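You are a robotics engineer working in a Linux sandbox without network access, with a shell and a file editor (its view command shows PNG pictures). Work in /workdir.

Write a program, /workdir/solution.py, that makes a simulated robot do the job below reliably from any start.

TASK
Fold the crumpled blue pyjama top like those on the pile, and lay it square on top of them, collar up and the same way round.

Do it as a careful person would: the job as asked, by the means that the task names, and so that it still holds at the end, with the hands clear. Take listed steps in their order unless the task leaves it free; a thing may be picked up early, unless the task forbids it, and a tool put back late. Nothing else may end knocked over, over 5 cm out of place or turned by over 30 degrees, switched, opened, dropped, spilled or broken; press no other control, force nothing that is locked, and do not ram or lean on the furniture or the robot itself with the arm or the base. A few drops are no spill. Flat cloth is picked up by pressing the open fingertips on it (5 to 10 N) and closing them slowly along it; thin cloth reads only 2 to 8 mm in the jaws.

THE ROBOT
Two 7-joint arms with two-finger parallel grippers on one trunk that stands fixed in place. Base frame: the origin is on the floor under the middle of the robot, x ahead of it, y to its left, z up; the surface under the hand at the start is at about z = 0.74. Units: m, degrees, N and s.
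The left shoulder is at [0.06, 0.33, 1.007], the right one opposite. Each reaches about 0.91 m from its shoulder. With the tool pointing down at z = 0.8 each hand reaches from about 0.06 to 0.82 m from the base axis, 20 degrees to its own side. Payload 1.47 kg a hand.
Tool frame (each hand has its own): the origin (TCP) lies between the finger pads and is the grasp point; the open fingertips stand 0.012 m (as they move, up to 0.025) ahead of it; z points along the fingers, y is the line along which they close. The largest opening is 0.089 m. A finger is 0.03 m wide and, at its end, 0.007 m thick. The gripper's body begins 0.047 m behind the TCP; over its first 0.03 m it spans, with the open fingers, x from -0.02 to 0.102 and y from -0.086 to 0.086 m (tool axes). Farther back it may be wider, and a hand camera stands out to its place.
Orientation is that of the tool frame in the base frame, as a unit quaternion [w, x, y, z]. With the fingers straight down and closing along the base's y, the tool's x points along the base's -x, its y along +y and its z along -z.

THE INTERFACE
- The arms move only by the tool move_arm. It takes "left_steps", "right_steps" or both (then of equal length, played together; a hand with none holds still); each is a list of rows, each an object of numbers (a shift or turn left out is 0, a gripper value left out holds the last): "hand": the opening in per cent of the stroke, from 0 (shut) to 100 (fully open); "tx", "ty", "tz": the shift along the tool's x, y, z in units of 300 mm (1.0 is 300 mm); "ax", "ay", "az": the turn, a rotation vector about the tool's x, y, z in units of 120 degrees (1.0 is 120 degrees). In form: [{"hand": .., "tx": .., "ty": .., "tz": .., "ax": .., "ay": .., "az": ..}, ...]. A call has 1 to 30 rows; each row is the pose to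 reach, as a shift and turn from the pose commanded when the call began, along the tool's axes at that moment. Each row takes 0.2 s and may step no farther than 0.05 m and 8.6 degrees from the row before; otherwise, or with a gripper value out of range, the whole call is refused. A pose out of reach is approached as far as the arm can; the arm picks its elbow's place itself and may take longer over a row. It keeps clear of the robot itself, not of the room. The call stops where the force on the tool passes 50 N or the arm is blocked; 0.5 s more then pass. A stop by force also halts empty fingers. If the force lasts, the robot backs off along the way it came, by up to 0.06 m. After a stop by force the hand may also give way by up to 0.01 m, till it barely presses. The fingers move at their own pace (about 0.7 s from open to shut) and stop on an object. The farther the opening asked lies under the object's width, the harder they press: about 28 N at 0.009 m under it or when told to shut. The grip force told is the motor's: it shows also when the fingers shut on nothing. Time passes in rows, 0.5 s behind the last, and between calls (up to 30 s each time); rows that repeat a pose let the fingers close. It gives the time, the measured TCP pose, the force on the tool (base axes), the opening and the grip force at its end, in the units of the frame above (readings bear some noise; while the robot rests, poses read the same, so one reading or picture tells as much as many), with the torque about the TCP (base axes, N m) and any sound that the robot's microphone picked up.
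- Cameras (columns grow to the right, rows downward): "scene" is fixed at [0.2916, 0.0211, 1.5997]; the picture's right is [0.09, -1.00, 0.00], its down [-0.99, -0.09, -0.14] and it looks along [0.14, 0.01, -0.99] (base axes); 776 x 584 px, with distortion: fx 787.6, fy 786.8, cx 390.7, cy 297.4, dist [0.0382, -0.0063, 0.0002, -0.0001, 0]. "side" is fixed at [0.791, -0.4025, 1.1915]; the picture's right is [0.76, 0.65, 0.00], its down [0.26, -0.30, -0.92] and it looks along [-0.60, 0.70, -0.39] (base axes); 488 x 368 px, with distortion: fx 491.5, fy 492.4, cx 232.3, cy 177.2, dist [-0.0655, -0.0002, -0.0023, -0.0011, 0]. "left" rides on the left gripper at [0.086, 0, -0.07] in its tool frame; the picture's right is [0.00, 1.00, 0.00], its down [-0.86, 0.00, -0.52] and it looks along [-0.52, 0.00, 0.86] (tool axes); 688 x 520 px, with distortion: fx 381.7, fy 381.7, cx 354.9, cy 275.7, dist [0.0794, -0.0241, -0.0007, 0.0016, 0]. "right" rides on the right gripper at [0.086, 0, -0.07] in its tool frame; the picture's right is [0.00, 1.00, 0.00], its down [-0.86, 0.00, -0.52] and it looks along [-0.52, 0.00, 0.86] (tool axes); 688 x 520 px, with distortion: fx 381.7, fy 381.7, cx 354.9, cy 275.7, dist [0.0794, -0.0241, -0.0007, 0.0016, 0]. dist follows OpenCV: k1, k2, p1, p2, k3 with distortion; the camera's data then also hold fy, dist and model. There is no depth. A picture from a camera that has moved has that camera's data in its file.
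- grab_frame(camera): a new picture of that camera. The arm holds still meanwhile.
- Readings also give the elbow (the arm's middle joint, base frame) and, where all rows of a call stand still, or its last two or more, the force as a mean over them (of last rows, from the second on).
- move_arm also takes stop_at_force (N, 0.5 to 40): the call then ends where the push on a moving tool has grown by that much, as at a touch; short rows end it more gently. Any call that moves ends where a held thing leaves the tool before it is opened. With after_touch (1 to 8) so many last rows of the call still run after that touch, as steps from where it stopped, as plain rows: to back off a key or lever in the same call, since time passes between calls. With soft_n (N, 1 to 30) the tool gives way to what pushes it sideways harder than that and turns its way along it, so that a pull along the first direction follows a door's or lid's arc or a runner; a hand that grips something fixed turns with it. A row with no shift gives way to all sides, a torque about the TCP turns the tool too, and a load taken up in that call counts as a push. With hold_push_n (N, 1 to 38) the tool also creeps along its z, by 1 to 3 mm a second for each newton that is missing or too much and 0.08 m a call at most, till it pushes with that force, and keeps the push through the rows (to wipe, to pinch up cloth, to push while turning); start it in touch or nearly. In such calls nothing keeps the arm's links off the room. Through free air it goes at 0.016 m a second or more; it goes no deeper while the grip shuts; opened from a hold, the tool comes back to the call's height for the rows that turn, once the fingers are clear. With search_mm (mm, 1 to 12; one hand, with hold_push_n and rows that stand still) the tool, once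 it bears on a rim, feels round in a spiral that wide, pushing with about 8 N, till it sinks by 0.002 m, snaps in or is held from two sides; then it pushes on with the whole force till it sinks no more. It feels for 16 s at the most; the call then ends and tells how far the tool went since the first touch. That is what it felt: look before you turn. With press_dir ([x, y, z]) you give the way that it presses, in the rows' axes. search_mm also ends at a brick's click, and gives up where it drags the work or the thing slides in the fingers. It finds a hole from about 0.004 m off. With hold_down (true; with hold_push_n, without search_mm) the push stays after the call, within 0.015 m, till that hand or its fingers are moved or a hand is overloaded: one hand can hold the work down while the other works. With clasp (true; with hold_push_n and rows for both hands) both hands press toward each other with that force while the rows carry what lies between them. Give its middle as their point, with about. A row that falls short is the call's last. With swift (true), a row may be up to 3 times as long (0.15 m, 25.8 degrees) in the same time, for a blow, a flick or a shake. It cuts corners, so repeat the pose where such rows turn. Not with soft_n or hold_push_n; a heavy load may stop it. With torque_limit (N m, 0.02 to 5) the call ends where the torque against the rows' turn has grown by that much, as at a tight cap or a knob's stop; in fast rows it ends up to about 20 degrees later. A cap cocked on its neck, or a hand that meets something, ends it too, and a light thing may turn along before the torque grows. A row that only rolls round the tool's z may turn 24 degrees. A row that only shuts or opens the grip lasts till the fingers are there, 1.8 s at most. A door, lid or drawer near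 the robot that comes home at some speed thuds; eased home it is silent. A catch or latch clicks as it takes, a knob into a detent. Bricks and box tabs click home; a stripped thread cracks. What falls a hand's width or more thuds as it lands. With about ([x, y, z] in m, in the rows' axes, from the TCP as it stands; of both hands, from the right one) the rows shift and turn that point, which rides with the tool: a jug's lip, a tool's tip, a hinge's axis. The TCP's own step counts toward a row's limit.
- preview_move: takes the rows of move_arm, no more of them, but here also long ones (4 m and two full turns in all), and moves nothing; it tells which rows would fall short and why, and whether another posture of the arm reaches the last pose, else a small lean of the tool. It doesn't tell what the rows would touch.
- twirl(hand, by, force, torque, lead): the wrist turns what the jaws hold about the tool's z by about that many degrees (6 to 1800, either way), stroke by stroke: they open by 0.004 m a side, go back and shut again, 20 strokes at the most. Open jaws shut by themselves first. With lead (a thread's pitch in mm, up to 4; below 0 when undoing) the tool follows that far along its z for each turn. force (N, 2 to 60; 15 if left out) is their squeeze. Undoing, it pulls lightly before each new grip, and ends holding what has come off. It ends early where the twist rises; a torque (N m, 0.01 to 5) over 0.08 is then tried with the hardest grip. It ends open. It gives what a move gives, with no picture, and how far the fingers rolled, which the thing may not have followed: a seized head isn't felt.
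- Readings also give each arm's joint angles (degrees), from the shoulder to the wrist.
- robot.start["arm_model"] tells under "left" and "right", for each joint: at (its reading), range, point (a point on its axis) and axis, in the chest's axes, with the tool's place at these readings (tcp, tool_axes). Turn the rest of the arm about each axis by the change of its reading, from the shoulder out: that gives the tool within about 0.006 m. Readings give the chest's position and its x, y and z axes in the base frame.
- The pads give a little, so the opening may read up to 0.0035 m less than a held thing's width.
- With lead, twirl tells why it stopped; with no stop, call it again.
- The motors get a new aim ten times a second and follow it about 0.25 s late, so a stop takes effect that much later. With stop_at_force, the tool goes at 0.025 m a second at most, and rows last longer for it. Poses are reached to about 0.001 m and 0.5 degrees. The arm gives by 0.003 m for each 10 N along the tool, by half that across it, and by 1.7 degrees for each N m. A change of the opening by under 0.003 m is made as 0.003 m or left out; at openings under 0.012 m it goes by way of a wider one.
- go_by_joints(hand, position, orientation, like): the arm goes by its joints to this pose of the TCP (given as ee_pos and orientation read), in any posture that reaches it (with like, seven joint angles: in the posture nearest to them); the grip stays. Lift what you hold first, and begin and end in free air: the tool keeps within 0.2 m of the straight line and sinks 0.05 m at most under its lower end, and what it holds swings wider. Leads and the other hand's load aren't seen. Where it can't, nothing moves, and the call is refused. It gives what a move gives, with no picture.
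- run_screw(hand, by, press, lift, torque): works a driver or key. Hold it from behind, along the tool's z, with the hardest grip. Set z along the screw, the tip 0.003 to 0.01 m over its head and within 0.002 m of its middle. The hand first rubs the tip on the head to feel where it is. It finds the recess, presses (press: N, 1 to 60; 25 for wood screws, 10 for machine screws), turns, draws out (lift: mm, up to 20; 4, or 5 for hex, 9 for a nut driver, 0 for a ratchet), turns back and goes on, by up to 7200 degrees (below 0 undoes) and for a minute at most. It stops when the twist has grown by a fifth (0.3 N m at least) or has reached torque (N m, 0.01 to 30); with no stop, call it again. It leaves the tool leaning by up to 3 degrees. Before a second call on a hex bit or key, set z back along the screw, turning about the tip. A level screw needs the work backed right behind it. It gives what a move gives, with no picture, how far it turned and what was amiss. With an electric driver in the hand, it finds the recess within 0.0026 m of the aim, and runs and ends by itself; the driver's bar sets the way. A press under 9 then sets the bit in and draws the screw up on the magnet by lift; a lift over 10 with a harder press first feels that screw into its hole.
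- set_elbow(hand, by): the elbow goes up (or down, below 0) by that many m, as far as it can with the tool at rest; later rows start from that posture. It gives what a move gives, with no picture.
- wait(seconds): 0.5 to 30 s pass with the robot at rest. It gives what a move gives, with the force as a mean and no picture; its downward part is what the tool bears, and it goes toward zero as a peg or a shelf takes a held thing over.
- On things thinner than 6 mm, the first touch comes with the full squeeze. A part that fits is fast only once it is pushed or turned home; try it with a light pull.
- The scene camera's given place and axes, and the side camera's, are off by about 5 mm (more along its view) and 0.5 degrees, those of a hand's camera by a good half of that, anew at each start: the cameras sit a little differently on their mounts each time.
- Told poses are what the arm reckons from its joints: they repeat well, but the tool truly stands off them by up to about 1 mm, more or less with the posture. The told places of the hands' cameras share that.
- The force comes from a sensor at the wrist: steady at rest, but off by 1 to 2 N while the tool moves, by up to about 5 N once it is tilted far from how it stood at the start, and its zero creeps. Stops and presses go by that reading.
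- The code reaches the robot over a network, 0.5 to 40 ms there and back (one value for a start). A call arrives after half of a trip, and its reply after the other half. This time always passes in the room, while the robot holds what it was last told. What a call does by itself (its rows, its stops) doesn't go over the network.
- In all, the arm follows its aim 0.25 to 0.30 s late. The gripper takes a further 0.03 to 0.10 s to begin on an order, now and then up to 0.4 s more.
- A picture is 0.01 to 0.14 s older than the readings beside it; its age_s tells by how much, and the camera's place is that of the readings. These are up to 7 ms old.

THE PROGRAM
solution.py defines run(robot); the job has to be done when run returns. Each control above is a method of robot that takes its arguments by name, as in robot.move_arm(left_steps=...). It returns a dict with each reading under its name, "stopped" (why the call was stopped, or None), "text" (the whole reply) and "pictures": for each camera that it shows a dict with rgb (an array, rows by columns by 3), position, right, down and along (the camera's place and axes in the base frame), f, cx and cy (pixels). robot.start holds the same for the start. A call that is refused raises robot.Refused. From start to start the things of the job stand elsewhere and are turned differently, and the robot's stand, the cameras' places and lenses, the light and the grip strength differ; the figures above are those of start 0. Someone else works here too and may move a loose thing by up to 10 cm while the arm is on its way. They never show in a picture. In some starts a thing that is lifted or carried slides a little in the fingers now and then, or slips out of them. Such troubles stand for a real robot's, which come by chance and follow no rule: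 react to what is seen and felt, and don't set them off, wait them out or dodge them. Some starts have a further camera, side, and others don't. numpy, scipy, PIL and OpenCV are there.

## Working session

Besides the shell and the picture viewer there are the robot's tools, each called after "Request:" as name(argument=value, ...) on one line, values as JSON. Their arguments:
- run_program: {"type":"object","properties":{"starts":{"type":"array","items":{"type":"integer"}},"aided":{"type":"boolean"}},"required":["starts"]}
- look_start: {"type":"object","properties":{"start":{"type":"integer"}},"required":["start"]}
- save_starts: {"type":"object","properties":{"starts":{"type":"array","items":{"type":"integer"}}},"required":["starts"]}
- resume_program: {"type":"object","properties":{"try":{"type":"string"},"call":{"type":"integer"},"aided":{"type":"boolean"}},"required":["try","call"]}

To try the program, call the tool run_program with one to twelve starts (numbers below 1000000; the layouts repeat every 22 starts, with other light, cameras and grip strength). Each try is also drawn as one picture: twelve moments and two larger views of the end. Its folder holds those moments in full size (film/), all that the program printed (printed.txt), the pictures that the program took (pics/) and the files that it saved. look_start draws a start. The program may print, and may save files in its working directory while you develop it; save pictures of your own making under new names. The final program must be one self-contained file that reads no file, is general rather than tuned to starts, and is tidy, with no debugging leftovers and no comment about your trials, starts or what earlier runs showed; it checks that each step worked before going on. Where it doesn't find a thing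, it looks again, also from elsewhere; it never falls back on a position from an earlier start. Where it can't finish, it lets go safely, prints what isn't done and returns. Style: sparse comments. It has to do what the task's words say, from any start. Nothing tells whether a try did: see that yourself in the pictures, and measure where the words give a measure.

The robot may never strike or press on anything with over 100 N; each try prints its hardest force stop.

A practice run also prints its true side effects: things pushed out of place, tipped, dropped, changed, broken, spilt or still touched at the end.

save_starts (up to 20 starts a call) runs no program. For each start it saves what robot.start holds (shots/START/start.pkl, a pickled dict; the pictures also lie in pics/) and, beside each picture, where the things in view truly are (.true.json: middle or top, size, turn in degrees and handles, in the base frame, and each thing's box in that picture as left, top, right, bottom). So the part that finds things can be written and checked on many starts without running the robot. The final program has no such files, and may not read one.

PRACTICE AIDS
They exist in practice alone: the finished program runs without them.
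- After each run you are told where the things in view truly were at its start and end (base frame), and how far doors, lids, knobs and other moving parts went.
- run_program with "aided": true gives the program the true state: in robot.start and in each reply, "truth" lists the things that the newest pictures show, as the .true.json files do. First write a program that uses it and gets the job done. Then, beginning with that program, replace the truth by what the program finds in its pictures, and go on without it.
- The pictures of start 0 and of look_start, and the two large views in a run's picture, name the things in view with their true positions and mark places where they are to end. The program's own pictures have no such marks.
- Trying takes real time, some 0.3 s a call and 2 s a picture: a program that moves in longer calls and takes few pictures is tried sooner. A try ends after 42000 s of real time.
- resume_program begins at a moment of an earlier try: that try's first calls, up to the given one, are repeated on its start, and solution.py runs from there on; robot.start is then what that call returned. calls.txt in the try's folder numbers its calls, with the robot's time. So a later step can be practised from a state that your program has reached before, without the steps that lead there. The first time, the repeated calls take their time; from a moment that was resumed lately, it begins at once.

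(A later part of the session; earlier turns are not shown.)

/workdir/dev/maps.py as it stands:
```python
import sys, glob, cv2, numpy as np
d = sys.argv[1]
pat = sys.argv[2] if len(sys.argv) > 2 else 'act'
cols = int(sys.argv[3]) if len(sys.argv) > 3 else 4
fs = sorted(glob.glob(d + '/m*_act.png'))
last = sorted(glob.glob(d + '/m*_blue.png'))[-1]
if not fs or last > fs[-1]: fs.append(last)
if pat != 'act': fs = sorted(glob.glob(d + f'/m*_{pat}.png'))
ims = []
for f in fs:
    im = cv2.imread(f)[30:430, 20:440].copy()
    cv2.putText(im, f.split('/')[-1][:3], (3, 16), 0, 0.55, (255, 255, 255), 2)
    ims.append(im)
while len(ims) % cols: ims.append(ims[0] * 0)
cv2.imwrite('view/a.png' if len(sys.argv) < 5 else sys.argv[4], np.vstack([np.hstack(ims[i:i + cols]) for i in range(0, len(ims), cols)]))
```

View /workdir/runs/007_start13/film.png

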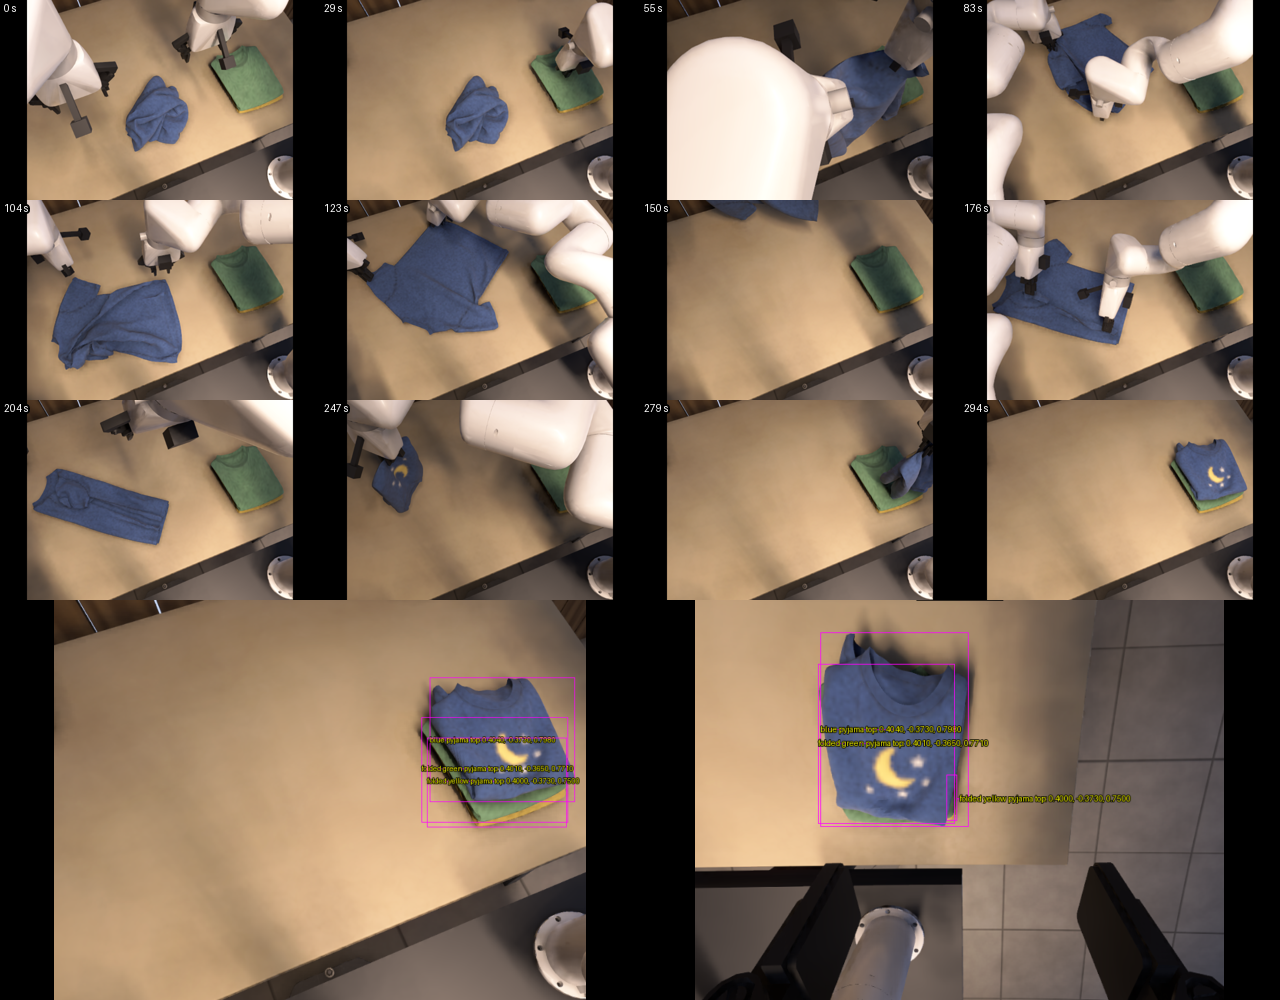

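```bash
cd /workdir; for k in 8 0 21; do echo == $k; grep -E "^(ACT|ENDED|TROUBLE|PLACED|READY|BOX|FLAT|STRIP|BUNDLE|SET|FIT|Trace)" runs/007_start$k/log.txt | cut -c1-150; done; python dev/maps.py runs/007_start13 act 4 view/a.png; python dev/maps.py runs/007_start17 act 4 view/b.png
```

```text
== 8
BOX centre [0.503, -0.362] axis 1.5 w 0.175 l 0.214 fill 0.96 spill 0.003
FIT n106 motif False err 3.66 worst 0.296 centre [0.743, -0.045] turn 235.4 crease 0 offset 1.000
FIT n106 motif False err 2.32 worst 0.214 centre [0.504, -0.125] turn 169.4 crease 6 offset 0.010
ACT cost 0.1 strip {'right': [0.64, -0.14, 0.75, 24.93, 0.0, 0.0]} -> {'right': [0.38, 0.25, 0.76, 24.93, 19.29, -18.07]} {}
FIT n120 motif True err 2.89 worst 0.198 centre [0.356, 0.055] turn 189.0 crease 0 offset 1.000
FIT n120 motif True err 1.50 worst 0.098 centre [0.341, 0.035] turn 105.6 crease 107 offset 0.002
ACT cost 1.2 ends {'left': [0.36, 0.25, 0.75, 44.03, 0.0, 0.0], 'right': [0.57, -0.04, 0.75, 53.03, 0.0, 0.0]} -> {'left': [0.6, 0.25, 0.76, 29.0, -28
FIT n142 motif False err 1.66 worst 0.155 centre [0.638, 0.015] turn 294.6 crease 0 offset 1.000
FIT n142 motif False err 0.28 worst 0.032 centre [0.637, 0.015] turn 294.6 crease 86 offset 0.077
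ACT cost 14.3  {'left': [0.62, 0.21, 0.75, -6.13, 0.0, -0.0], 'right': [0.42, 0.05, 0.75, -50.44, 0.0, 0.0]} -> {'left': [0.71, 0.2, 0.75, 53.01, -10.
FIT n149 motif False err 1.03 worst 0.051 centre [0.602, 0.046] turn 23.8 crease 0 offset 1.000
READY False misses 0 corners [0.035, 0.034, 0.034, -0.003] core 0.052 strain 4.7
ACT cost 5.9  {'left': [0.76, 0.19, 0.75, -42.64, 3.68, -3.39], 'right': [0.77, -0.08, 0.75, -6.17, 14.91, -1.61]} -> {'left': [0.72, 0.2, 0.75, -40.7
FIT n148 motif False err 0.98 worst 0.051 centre [0.577, 0.046] turn 23.5 crease 0 offset 1.000
READY False misses 1 corners [0.035, 0.026, 0.055, -0.001] core 0.036 strain 2.4
ACT cost 7.7  {'left': [0.74, 0.2, 0.75, -42.98, 0.0, -0.0], 'right': [0.75, -0.08, 0.75, 23.49, 4.59, 1.99]} -> {'left': [0.72, 0.2, 0.75, -41.4, -7.
FIT n148 motif False err 0.85 worst 0.062 centre [0.569, 0.039] turn 24.1 crease 0 offset 1.000
READY False misses 5 corners [0.032, 0.017, 0.065, 0.0] core 0.036 strain 2.3
ACT cost 10.1  {'left': [0.73, 0.21, 0.75, -42.38, 0.0, -0.0], 'right': [0.74, -0.08, 0.75, 24.09, 4.56, 2.04]} -> {'left': [0.73, 0.21, 0.75, -42.69,
FIT n148 motif False err 0.81 worst 0.057 centre [0.586, 0.035] turn 27.4 crease 0 offset 1.000
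READY False misses 6 corners [0.055, 0.016, 0.06, 0.005] core 0.025 strain 3.7
ACT cost 11.4  {'left': [0.35, 0.03, 0.75, -56.12, 0.0, 0.0], 'right': [0.55, -0.14, 0.75, 27.41, 0.0, 0.0]} -> {'left': [0.38, 0.23, 0.75, -107.79, 7
FIT n147 motif False err 0.92 worst 0.075 centre [0.526, 0.045] turn 335.2 crease 0 offset 1.000
READY False misses 7 corners [0.076, -0.0, 0.044, 0.0] core 0.048 strain 4.2
ACT cost 8.1  {'left': [0.37, 0.24, 0.75, 41.69, 0.0, 0.0], 'right': [0.37, -0.04, 0.75, -9.78, 0.0, 0.0]} -> {'left': [0.37, 0.24, 0.75, 42.85, 7.7, 
FIT n146 motif False err 1.02 worst 0.069 centre [0.523, 0.038] turn 337.2 crease 0 offset 1.000
READY False misses 8 corners [0.072, -0.002, 0.058, 0.008] core 0.053 strain 4.0
ACT cost 13.7  {'left': [0.37, 0.22, 0.75, 43.65, 0.0, 0.0], 'right': [0.37, -0.04, 0.75, -7.82, 0.0, 0.0]} -> {'left': [0.38, 0.23, 0.75, 41.98, 7.73
FIT n145 motif False err 1.15 worst 0.075 centre [0.52, 0.033] turn 336.0 crease 0 offset 1.000
READY False misses 9 corners [0.072, -0.002, 0.072, 0.025] core 0.064 strain 6.4
ACT cost 13.7  {'left': [0.77, 0.04, 0.75, -75.47, 6.27, -24.2], 'right': [0.59, -0.12, 0.75, -24.0, 0.0, 0.0]} -> {'left': [0.73, 0.21, 0.75, -26.89,
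FIT n148 motif False err 0.87 worst 0.071 centre [0.576, 0.003] turn 22.5 crease 0 offset 1.000
READY False misses 10 corners [0.074, 0.007, 0.047, -0.001] core 0.051 strain 4.1
ACT cost 12.7  {'left': [0.75, 0.18, 0.75, -43.94, 0.0, -0.0], 'right': [0.75, -0.04, 0.75, 22.53, 9.24, 3.83]} -> {'left': [0.73, 0.21, 0.75, -44.02,
ENDED BY GiveUp('time')
SET DOWN <run_path>.GiveUp: time
== 0
BOX centre [0.448, -0.315] axis 1.1 w 0.173 l 0.210 fill 0.96 spill 0.004
FIT n105 motif False err 3.65 worst 0.303 centre [0.609, 0.139] turn 333.1 crease 0 offset 1.000
FIT n105 motif False err 2.31 worst 0.217 centre [0.445, -0.069] turn 197.0 crease 5 offset 0.008
ACT cost 2.2 ends {'left': [0.46, 0.16, 0.75, 28.54, 0.0, 0.0], 'right': [0.57, -0.02, 0.75, 43.04, 0.0, 0.0]} -> {'left': [0.8, 0.22, 0.75, -13.27, 1
FIT n139 motif False err 1.75 worst 0.121 centre [0.595, 0.055] turn 79.1 crease 0 offset 1.000
FIT n139 motif False err 0.66 worst 0.075 centre [0.58, 0.103] turn 214.4 crease -100 offset 0.062
ACT cost 5.5 apex {'left': [0.78, 0.14, 0.75, -45.97, 6.95, -7.19], 'right': [0.42, 0.08, 0.75, 47.41, 0.0, 0.0]} -> {'left': [0.76, 0.23, 0.75, 14.82
FIT n134 motif True err 2.26 worst 0.166 centre [0.628, 0.05] turn 332.9 crease 0 offset 1.000
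FIT n134 motif True err 0.56 worst 0.033 centre [0.652, 0.032] turn 173.6 crease 164 offset 0.044
ACT cost 1.0 ends {'left': [0.74, 0.2, 0.75, -51.88, 0.0, -0.0], 'right': [0.42, -0.06, 0.75, -56.98, 0.0, 0.0]} -> {'left': [0.76, 0.23, 0.75, -20.22
FIT n129 motif True err 2.91 worst 0.241 centre [0.692, -0.017] turn 203.0 crease 0 offset 1.000
FIT n129 motif True err 1.02 worst 0.089 centre [0.754, -0.002] turn 147.7 crease -156 offset -0.002
ACT cost 2.6 apex {'left': [0.76, 0.22, 0.75, -16.04, 0.0, -0.0], 'right': [0.52, 0.03, 0.75, 49.25, 0.0, 0.0]} -> {'left': [0.8, 0.22, 0.76, 24.58, 1
FIT n123 motif False err 2.87 worst 0.271 centre [0.64, 0.074] turn 138.8 crease 0 offset 1.000
FIT n123 motif False err 1.25 worst 0.078 centre [0.633, 0.077] turn 141.8 crease -0 offset -0.001
ACT cost 2.1 ends {'left': [0.82, 0.16, 0.75, -50.96, 12.6, -15.53], 'right': [0.57, -0.11, 0.75, -56.28, 0.0, 0.0]} -> {'left': [0.76, 0.23, 0.75, -2
FIT n129 motif False err 2.86 worst 0.243 centre [0.722, 0.013] turn 152.5 crease 0 offset 1.000
FIT n129 motif False err 1.32 worst 0.075 centre [0.742, -0.013] turn 171.2 crease 165 offset -0.000
ACT cost 0.1 strip {'left': [0.76, 0.2, 0.75, -59.39, 0.0, -0.0]} -> {'left': [0.36, -0.18, 0.75, -59.39, 0.0, 0.0]} {}
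FIT n125 motif False err 2.94 worst 0.198 centre [0.418, 0.045] turn 140.3 crease 0 offset 1.000
FIT n125 motif False err 1.17 worst 0.078 centre [0.601, -0.101] turn 227.3 crease 90 offset -0.011
ACT cost 0.8 ends {'left': [0.65, 0.11, 0.75, -53.69, 0.0, -0.0], 'right': [0.35, -0.18, 0.75, -23.25, 0.0, 0.0]} -> {'left': [0.76, 0.23, 0.75, -27.7
FIT n132 motif False err 2.68 worst 0.226 centre [0.689, 0.055] turn 95.1 crease 0 offset 1.000
FIT n132 motif False err 0.80 worst 0.075 centre [0.704, 0.023] turn 131.7 crease -150 offset 0.011
ACT cost 2.5 apex {'left': [0.72, 0.22, 0.75, -9.7, 0.0, -0.0], 'right': [0.5, 0.02, 0.75, 45.73, 0.0, 0.0]} -> {'left': [0.8, 0.22, 0.76, 29.35, 10.3
FIT n132 motif True err 2.64 worst 0.173 centre [0.736, 0.005] turn 255.4 crease 0 offset 1.000
FIT n132 motif True err 1.10 worst 0.103 centre [0.595, 0.131] turn 75.5 crease 39 offset -0.024
ACT cost 1.7 ends {'left': [0.81, 0.18, 0.75, -35.31, 12.24, -8.67], 'right': [0.55, -0.08, 0.75, -24.24, 0.0, 0.0]} -> {'left': [0.76, 0.23, 0.75, -1
FIT n128 motif True err 2.95 worst 0.238 centre [0.729, 0.038] turn 87.4 crease 0 offset 1.000
FIT n128 motif True err 1.23 worst 0.077 centre [0.761, -0.018] turn 148.4 crease -171 offset 0.018
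ACT cost 0.1 strip {'left': [0.75, 0.21, 0.75, -31.57, 0.0, -0.0]} -> {'left': [0.36, -0.18, 0.75, -31.57, 0.0, 0.0]} {}
FIT n124 motif False err 2.83 worst 0.246 centre [0.416, 0.026] turn 125.9 crease 0 offset 1.000
FIT n124 motif False err 1.14 worst 0.098 centre [0.405, 0.049] turn 123.2 crease -4 offset -0.004
ACT cost 1.0 ends {'left': [0.6, 0.12, 0.75, -41.24, 0.0, -0.0], 'right': [0.32, -0.16, 0.75, 85.98, 0.0, 0.0]} -> {'left': [0.76, 0.23, 0.75, -16.44,
FIT n135 motif True err 2.45 worst 0.216 centre [0.683, 0.063] turn 89.1 crease 0 offset 1.000
FIT n135 motif True err 0.64 worst 0.048 centre [0.688, 0.023] turn -3.0 crease -20 offset 0.012
ACT cost 6.7  {'left': [0.48, 0.15, 0.75, 63.42, 0.0, 0.0], 'right': [0.58, -0.13, 0.75, -3.05, 0.0, 0.0]} -> {'left': [0.72, 0.26, 0.75, 44.76, 0.0, 
ENDED BY GiveUp('time')
SET DOWN <run_path>.GiveUp: time
== 21
BOX centre [0.548, -0.615] axis 1.7 w 0.176 l 0.212 fill 0.97 spill 0.004
FIT n106 motif False err 3.52 worst 0.225 centre [0.435, -0.244] turn 321.0 crease 0 offset 1.000
FIT n106 motif False err 2.29 worst 0.211 centre [0.5, -0.323] turn 180.5 crease 4 offset 0.012
ACT cost 0.0 strip {'right': [0.64, -0.32, 0.75, 31.03, 0.0, 0.0]} -> {'right': [0.42, 0.23, 0.76, 31.03, 19.91, -18.44]} {}
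FIT n125 motif True err 2.46 worst 0.157 centre [0.418, 0.043] turn 86.9 crease 0 offset 1.000
FIT n125 motif True err 1.20 worst 0.072 centre [0.414, 0.014] turn 98.4 crease 104 offset 0.006
ACT cost 1.3 ends {'left': [0.41, 0.23, 0.75, 28.69, 0.0, 0.0], 'right': [0.62, -0.1, 0.75, 50.8, 0.0, 0.0]} -> {'left': [0.68, 0.18, 0.76, 6.26, -14.
FIT n149 motif False err 1.63 worst 0.153 centre [0.658, -0.052] turn 279.0 crease 0 offset 1.000
FIT n149 motif False err 0.22 worst 0.039 centre [0.658, -0.051] turn 279.6 crease 89 offset 0.093
ACT cost 17.1  {'left': [0.7, 0.15, 0.75, -21.2, 0.0, -0.0], 'right': [0.45, 0.05, 0.75, -65.37, 0.0, 0.0]} -> {'left': [0.38, 0.12, 0.76, 47.44, 17.4
FIT n151 motif True err 0.72 worst 0.055 centre [0.555, -0.002] turn 348.6 crease 0 offset 1.000
READY False misses 0 corners [0.005, -0.004, 0.007, 0.039] core 0.054 strain 3.9
ACT cost 10.7  {'left': [0.37, 0.09, 0.75, -94.94, 0.0, -0.0], 'right': [0.39, -0.16, 0.75, -11.41, 0.0, 0.0]} -> {'left': [0.74, 0.22, 0.75, -88.99, 
FIT n147 motif False err 1.09 worst 0.057 centre [0.642, 0.049] turn 34.1 crease 0 offset 1.000
READY False misses 4 corners [0.047, 0.042, 0.012, 0.0] core 0.055 strain 81.0
ACT cost 13.6  {'left': [0.75, 0.22, 0.75, -32.34, 0.0, -0.0], 'right': [0.82, -0.07, 0.75, 34.13, 20.69, 14.03]} -> {'left': [0.74, 0.22, 0.76, -40.4
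FIT n149 motif False err 1.01 worst 0.049 centre [0.614, 0.091] turn 23.3 crease 0 offset 1.000
READY False misses 5 corners [0.052, 0.039, 0.013, 0.0] core 0.045 strain 6.8
ACT cost 14.7  {'left': [0.77, 0.24, 0.75, -43.17, 3.65, -3.42], 'right': [0.77, -0.05, 0.75, 23.3, 13.78, 5.93]} -> {'left': [0.75, 0.22, 0.76, -37.8
FIT n148 motif False err 1.02 worst 0.041 centre [0.609, 0.067] turn 26.8 crease 0 offset 1.000
READY False misses 6 corners [0.046, 0.033, 0.026, 0.0] core 0.037 strain 7.1
ACT cost 16.1  {'left': [0.76, 0.23, 0.75, -39.64, 0.0, -0.0], 'right': [0.77, -0.06, 0.75, 26.83, 13.39, 6.77]} -> {'left': [0.74, 0.23, 0.76, -38.76
FIT n146 motif False err 1.16 worst 0.046 centre [0.596, 0.069] turn 30.0 crease 0 offset 1.000
READY False misses 7 corners [0.05, 0.04, 0.031, 0.0] core 0.036 strain 6.4
ACT cost 12.0  {'left': [0.37, 0.04, 0.75, -53.49, 0.0, 0.0], 'right': [0.57, -0.13, 0.75, 30.05, 0.0, 0.0]} -> {'left': [0.37, 0.12, 0.76, -95.32, 17
FIT n151 motif False err 0.90 worst 0.052 centre [0.548, -0.011] turn 345.1 crease 0 offset 1.000
READY False misses 8 corners [0.046, 0.005, 0.029, 0.0] core 0.04 strain 8.0
ACT cost 19.3  {'left': [0.78, 0.03, 0.75, -66.4, 10.01, -22.91], 'right': [0.65, -0.19, 0.75, -14.93, 0.0, 0.0]} -> {'left': [0.75, 0.23, 0.76, -34.0
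FIT n151 motif False err 0.27 worst 0.025 centre [0.584, 0.071] turn 18.8 crease 0 offset 1.000
READY True misses 9 corners [0.011, 0.003, 0.028, 0.0] core 0.003 strain 4.5
FLAT at call 184
ACT cost 0.7  {'left': [0.37, 0.06, 0.75, -70.0, 0.0, 0.0], 'right': [0.52, -0.12, 0.75, -55.0, 0.0, 0.0]} -> {'left': [0.56, 0.13, 0.76, -70.0, -37.5
FIT n119 motif False err 0.14 worst 0.013 centre [0.584, 0.07] turn 17.9 crease 0 offset 1.000
ACT cost 1.6  {'left': [0.76, 0.24, 0.75, -73.28, 0.0, -0.0], 'right': [0.77, -0.07, 0.75, 76.72, 4.6, 19.46]} -> {'left': [0.54, 0.17, 0.77, -73.28, 
FIT n48 motif False err 0.07 worst 0.007 centre [0.589, 0.069] turn 18.7 crease 0 offset 1.000
BOX centre [0.583, 0.073] axis 107.9 w 0.172 l 0.429 fill 0.93 spill 0.002
STRIP at call 213
ACT cost 12.6  {'left': [0.7, -0.1, 0.75, -87.06, 1.54, -29.96], 'right': [0.61, -0.13, 0.75, 62.94, 13.65, 26.72]} -> {'left': [0.57, 0.25, 0.77, -87
ENDED BY GiveUp('time')
SET DOWN <run_path>.GiveUp: time
```

View /workdir/view/a.png

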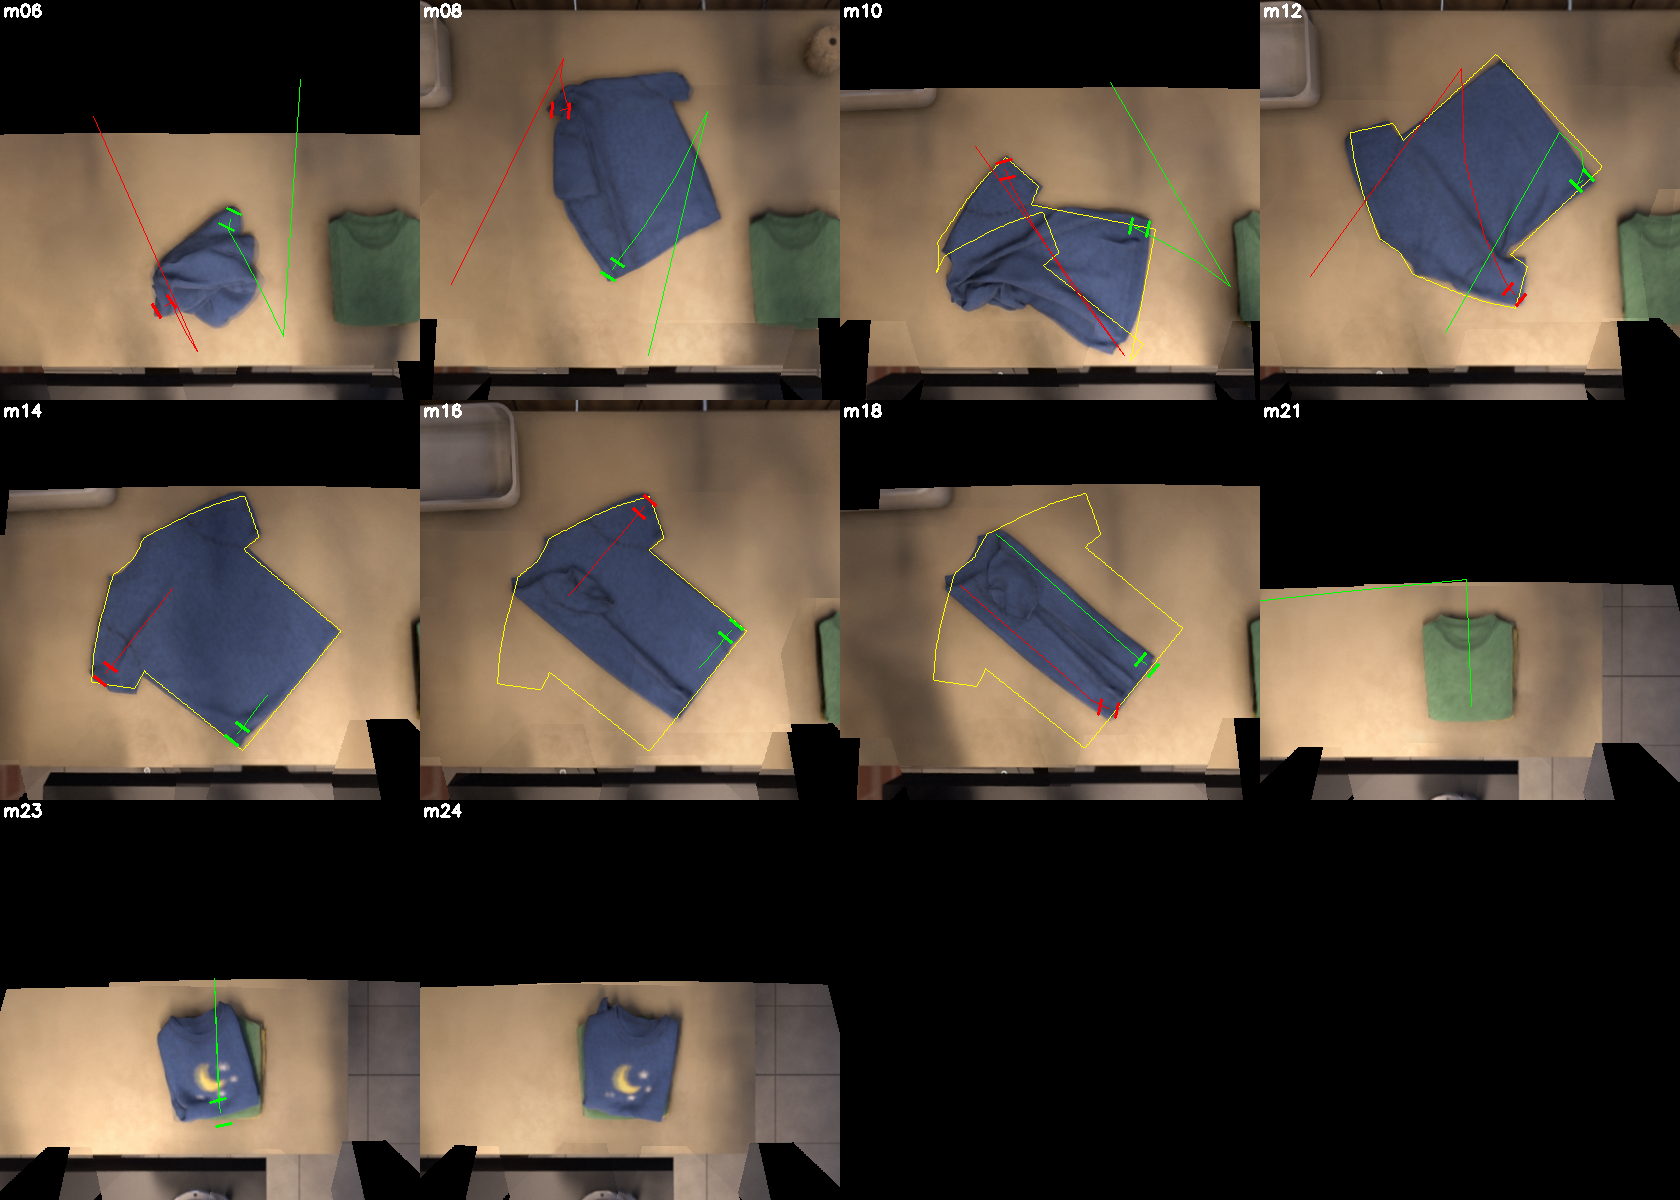

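View /workdir/view/b.png

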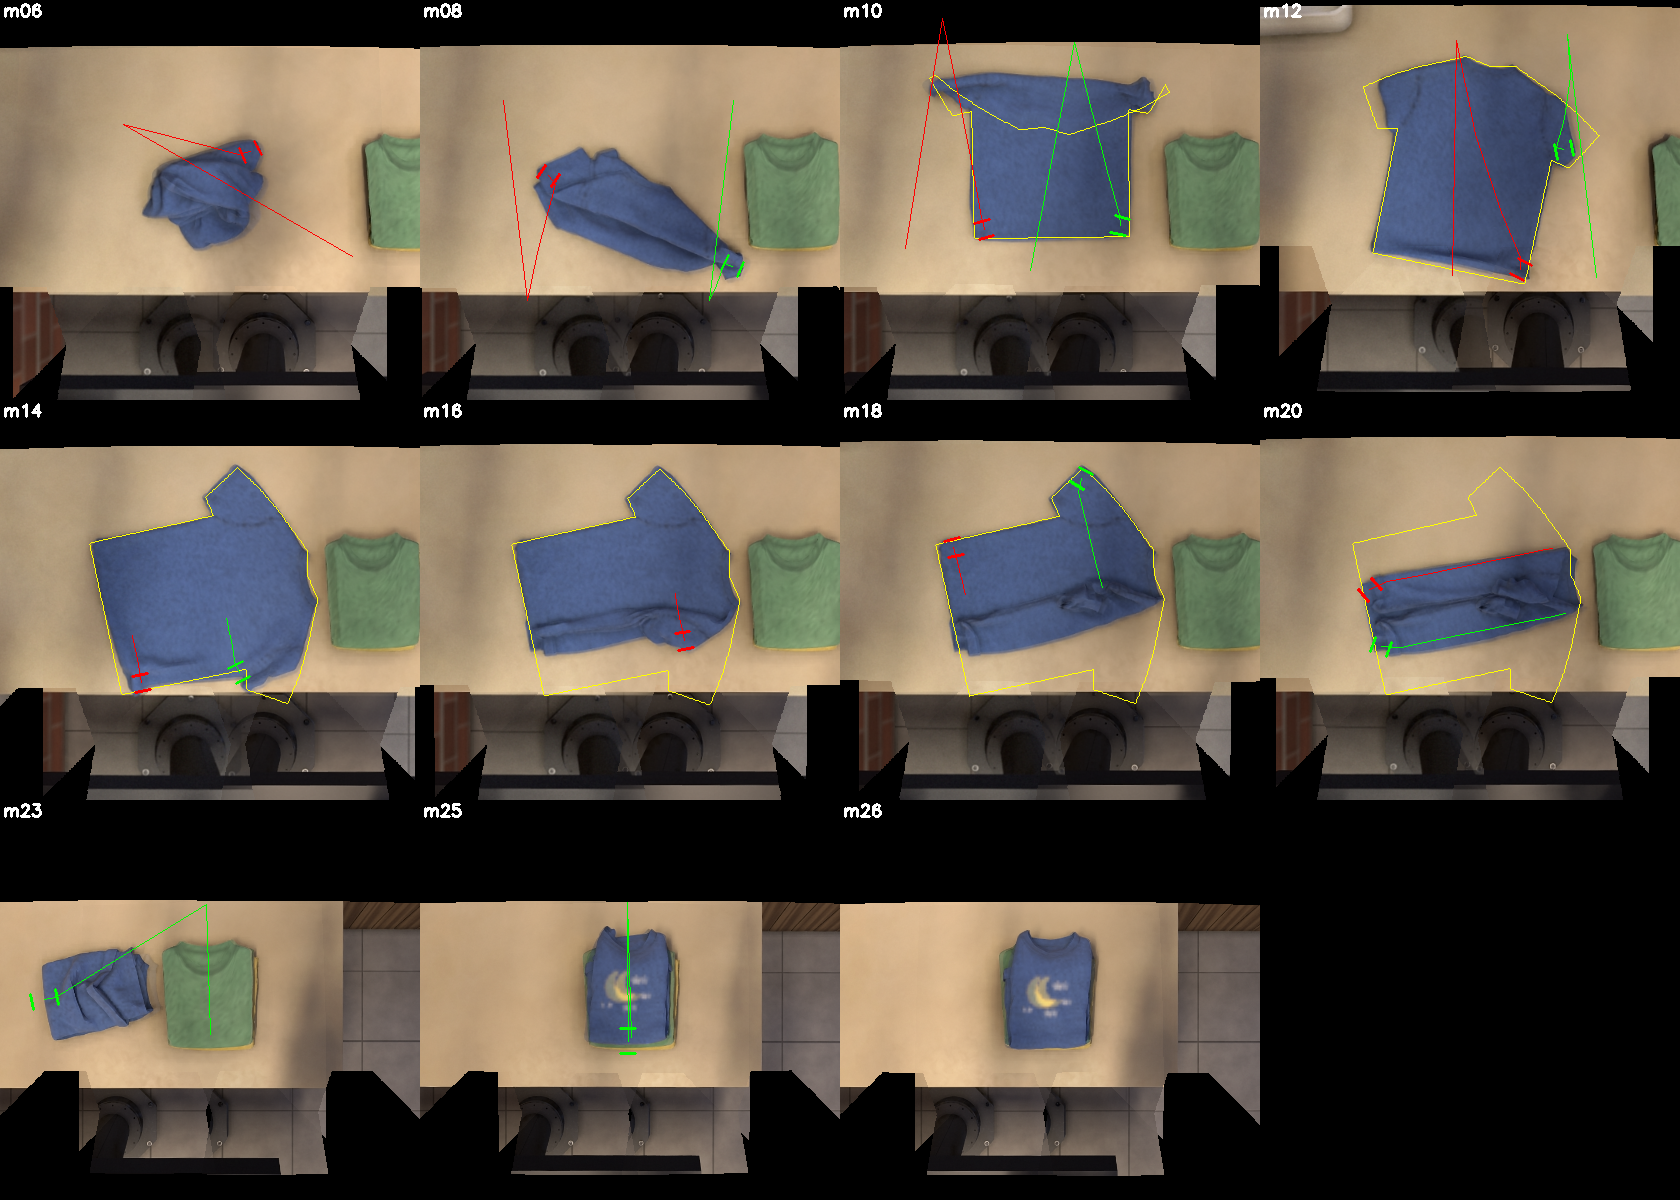

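```bash
cd /workdir; python dev/maps.py runs/007_start8 act 5 view/a.png; python dev/maps.py runs/007_start21 act 5 view/b.png; python - <<'EOF'
import cv2
for n in 'ab':
    im=cv2.imread(f'/workdir/view/{n}.png'); cv2.imwrite(f'/workdir/view/{n}.png', cv2.resize(im,None,fx=0.85,fy=0.85,interpolation=cv2.INTER_AREA))
EOF
```

```text
(no output)
```

View /workdir/view/a.png

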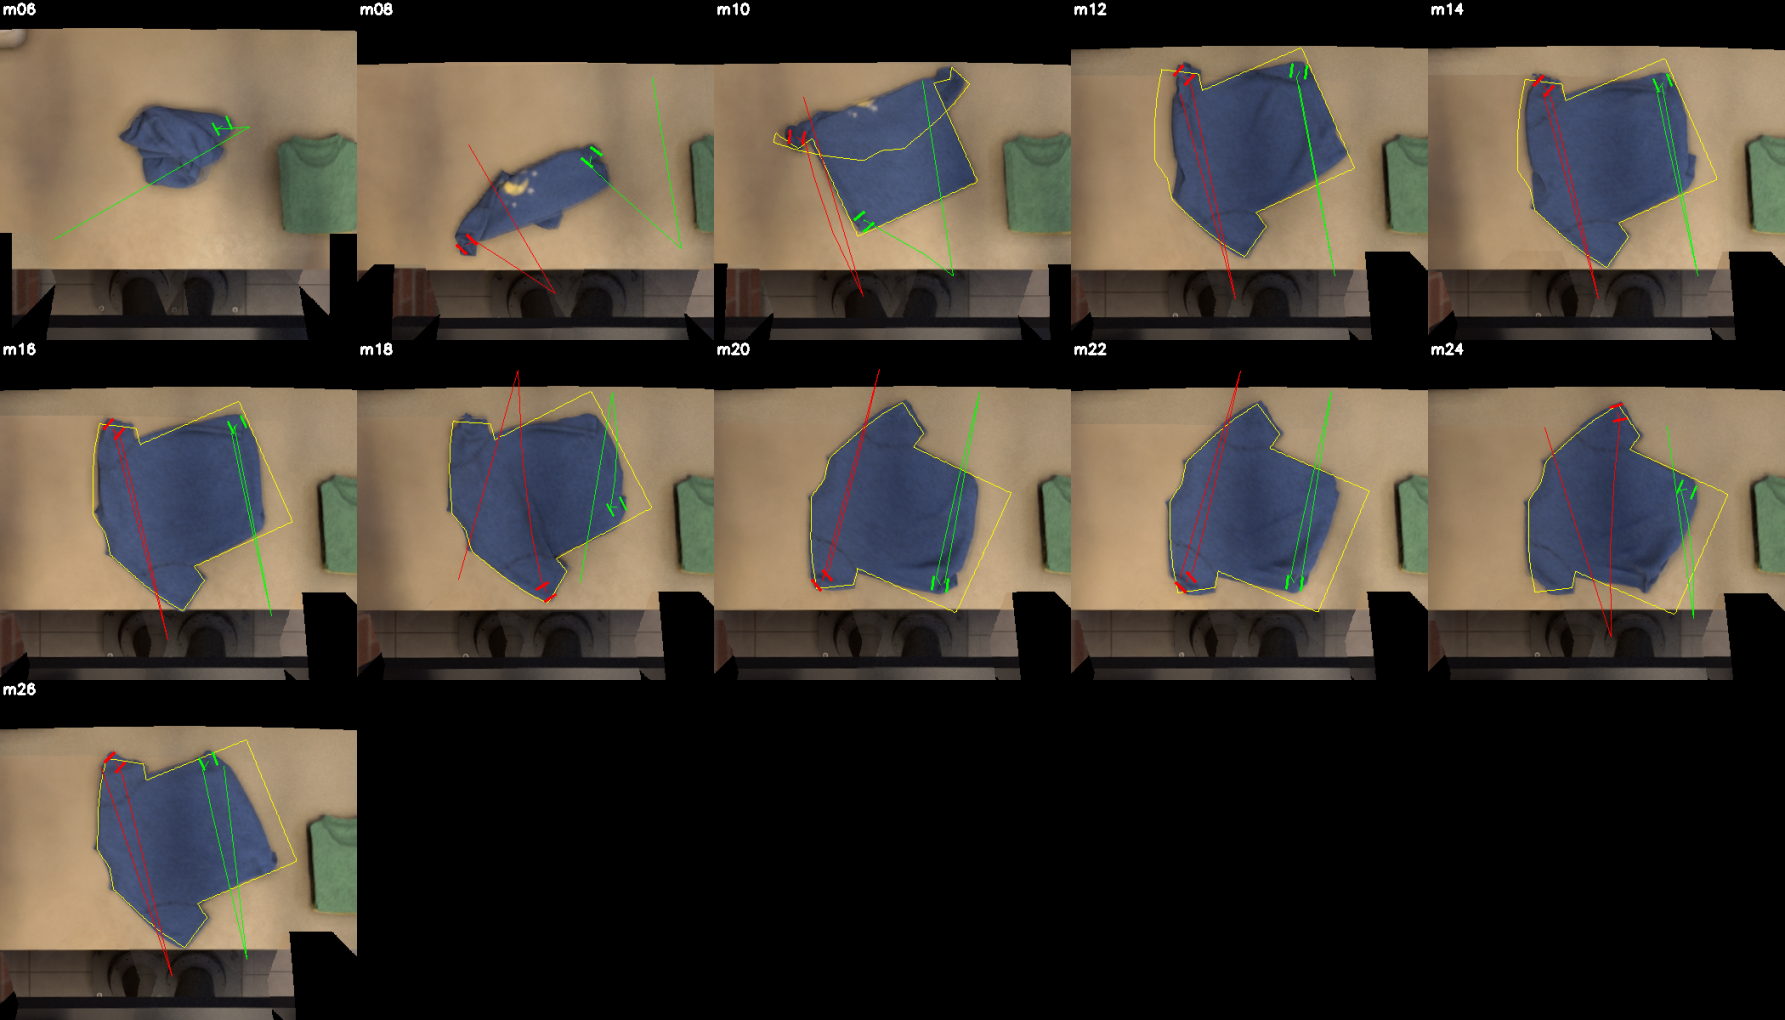

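View /workdir/view/b.png

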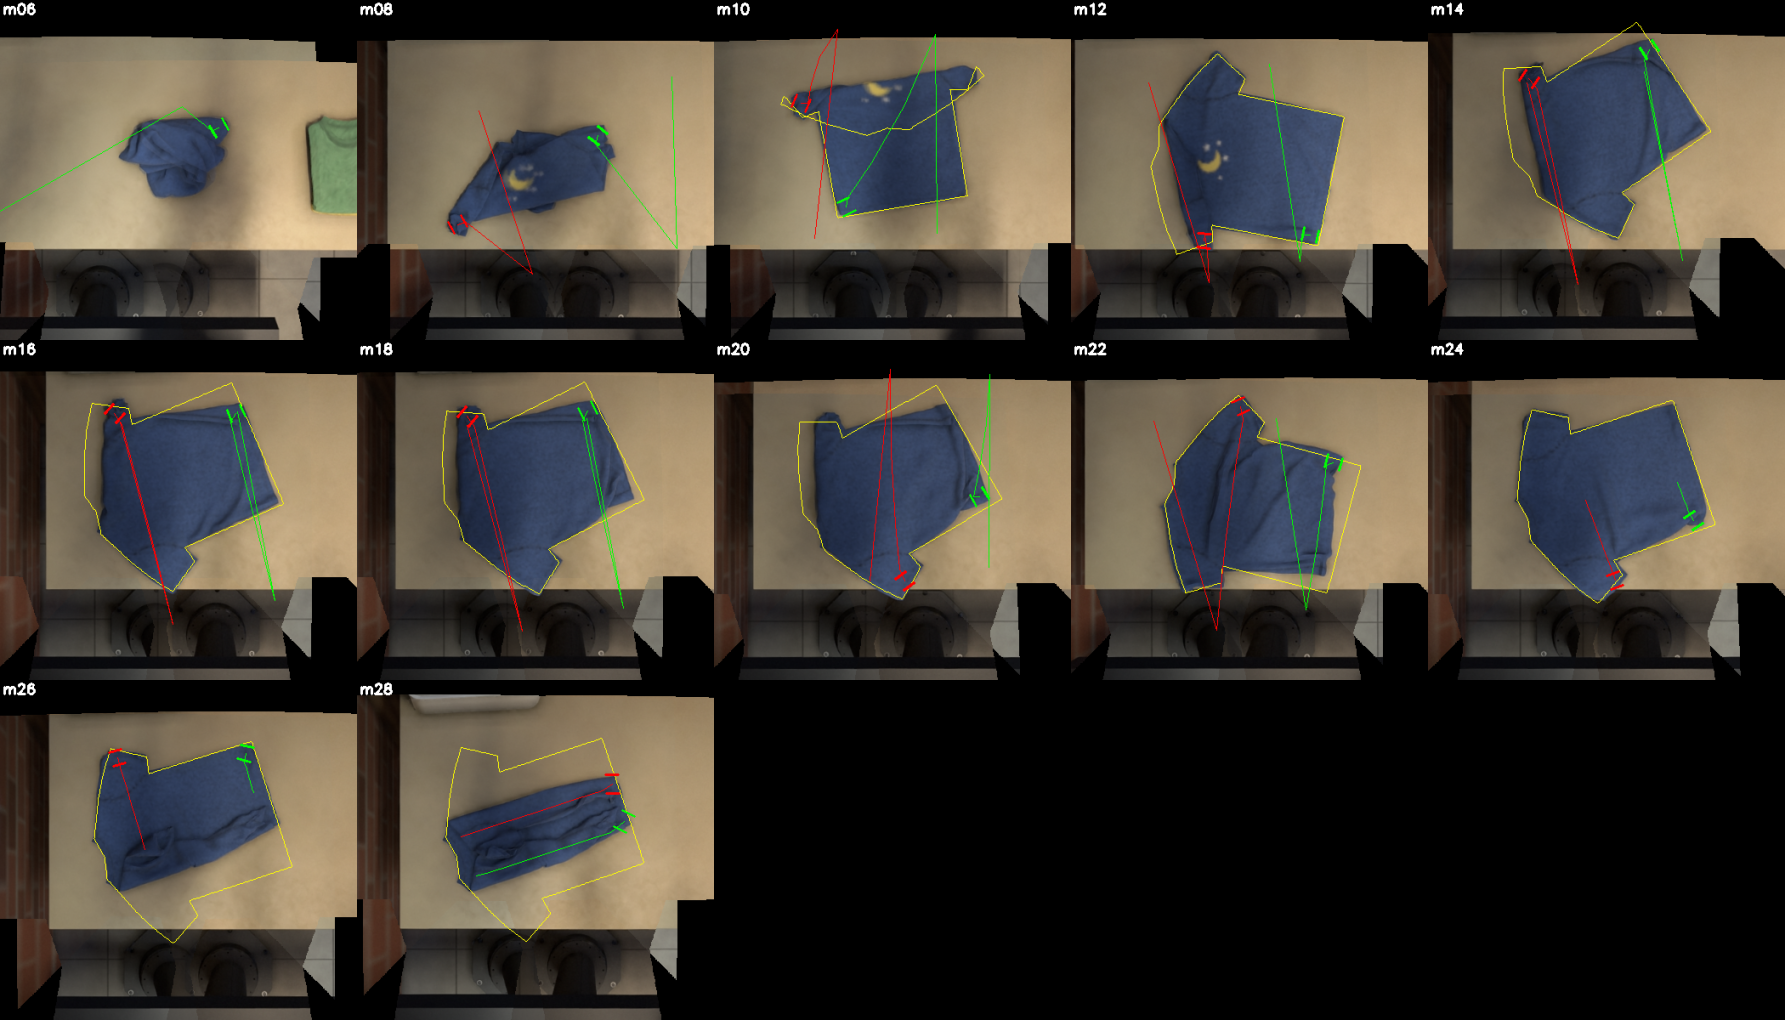

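```bash
cd /workdir; python dev/maps.py runs/007_start0 act 5 view/a.png; python dev/maps.py runs/007_start11 act 5 view/b.png; python - <<'EOF'
import cv2
for n in 'ab':
    im=cv2.imread(f'/workdir/view/{n}.png'); cv2.imwrite(f'/workdir/view/{n}.png', cv2.resize(im,None,fx=0.85,fy=0.85,interpolation=cv2.INTER_AREA))
EOF
for k in 0 8 11 13 17 21; do echo $k $(ls runs/007_start$k/pics | grep -c side.png); done
```

```text
0 21
8 20
11 24
13 23
17 23
21 22
```

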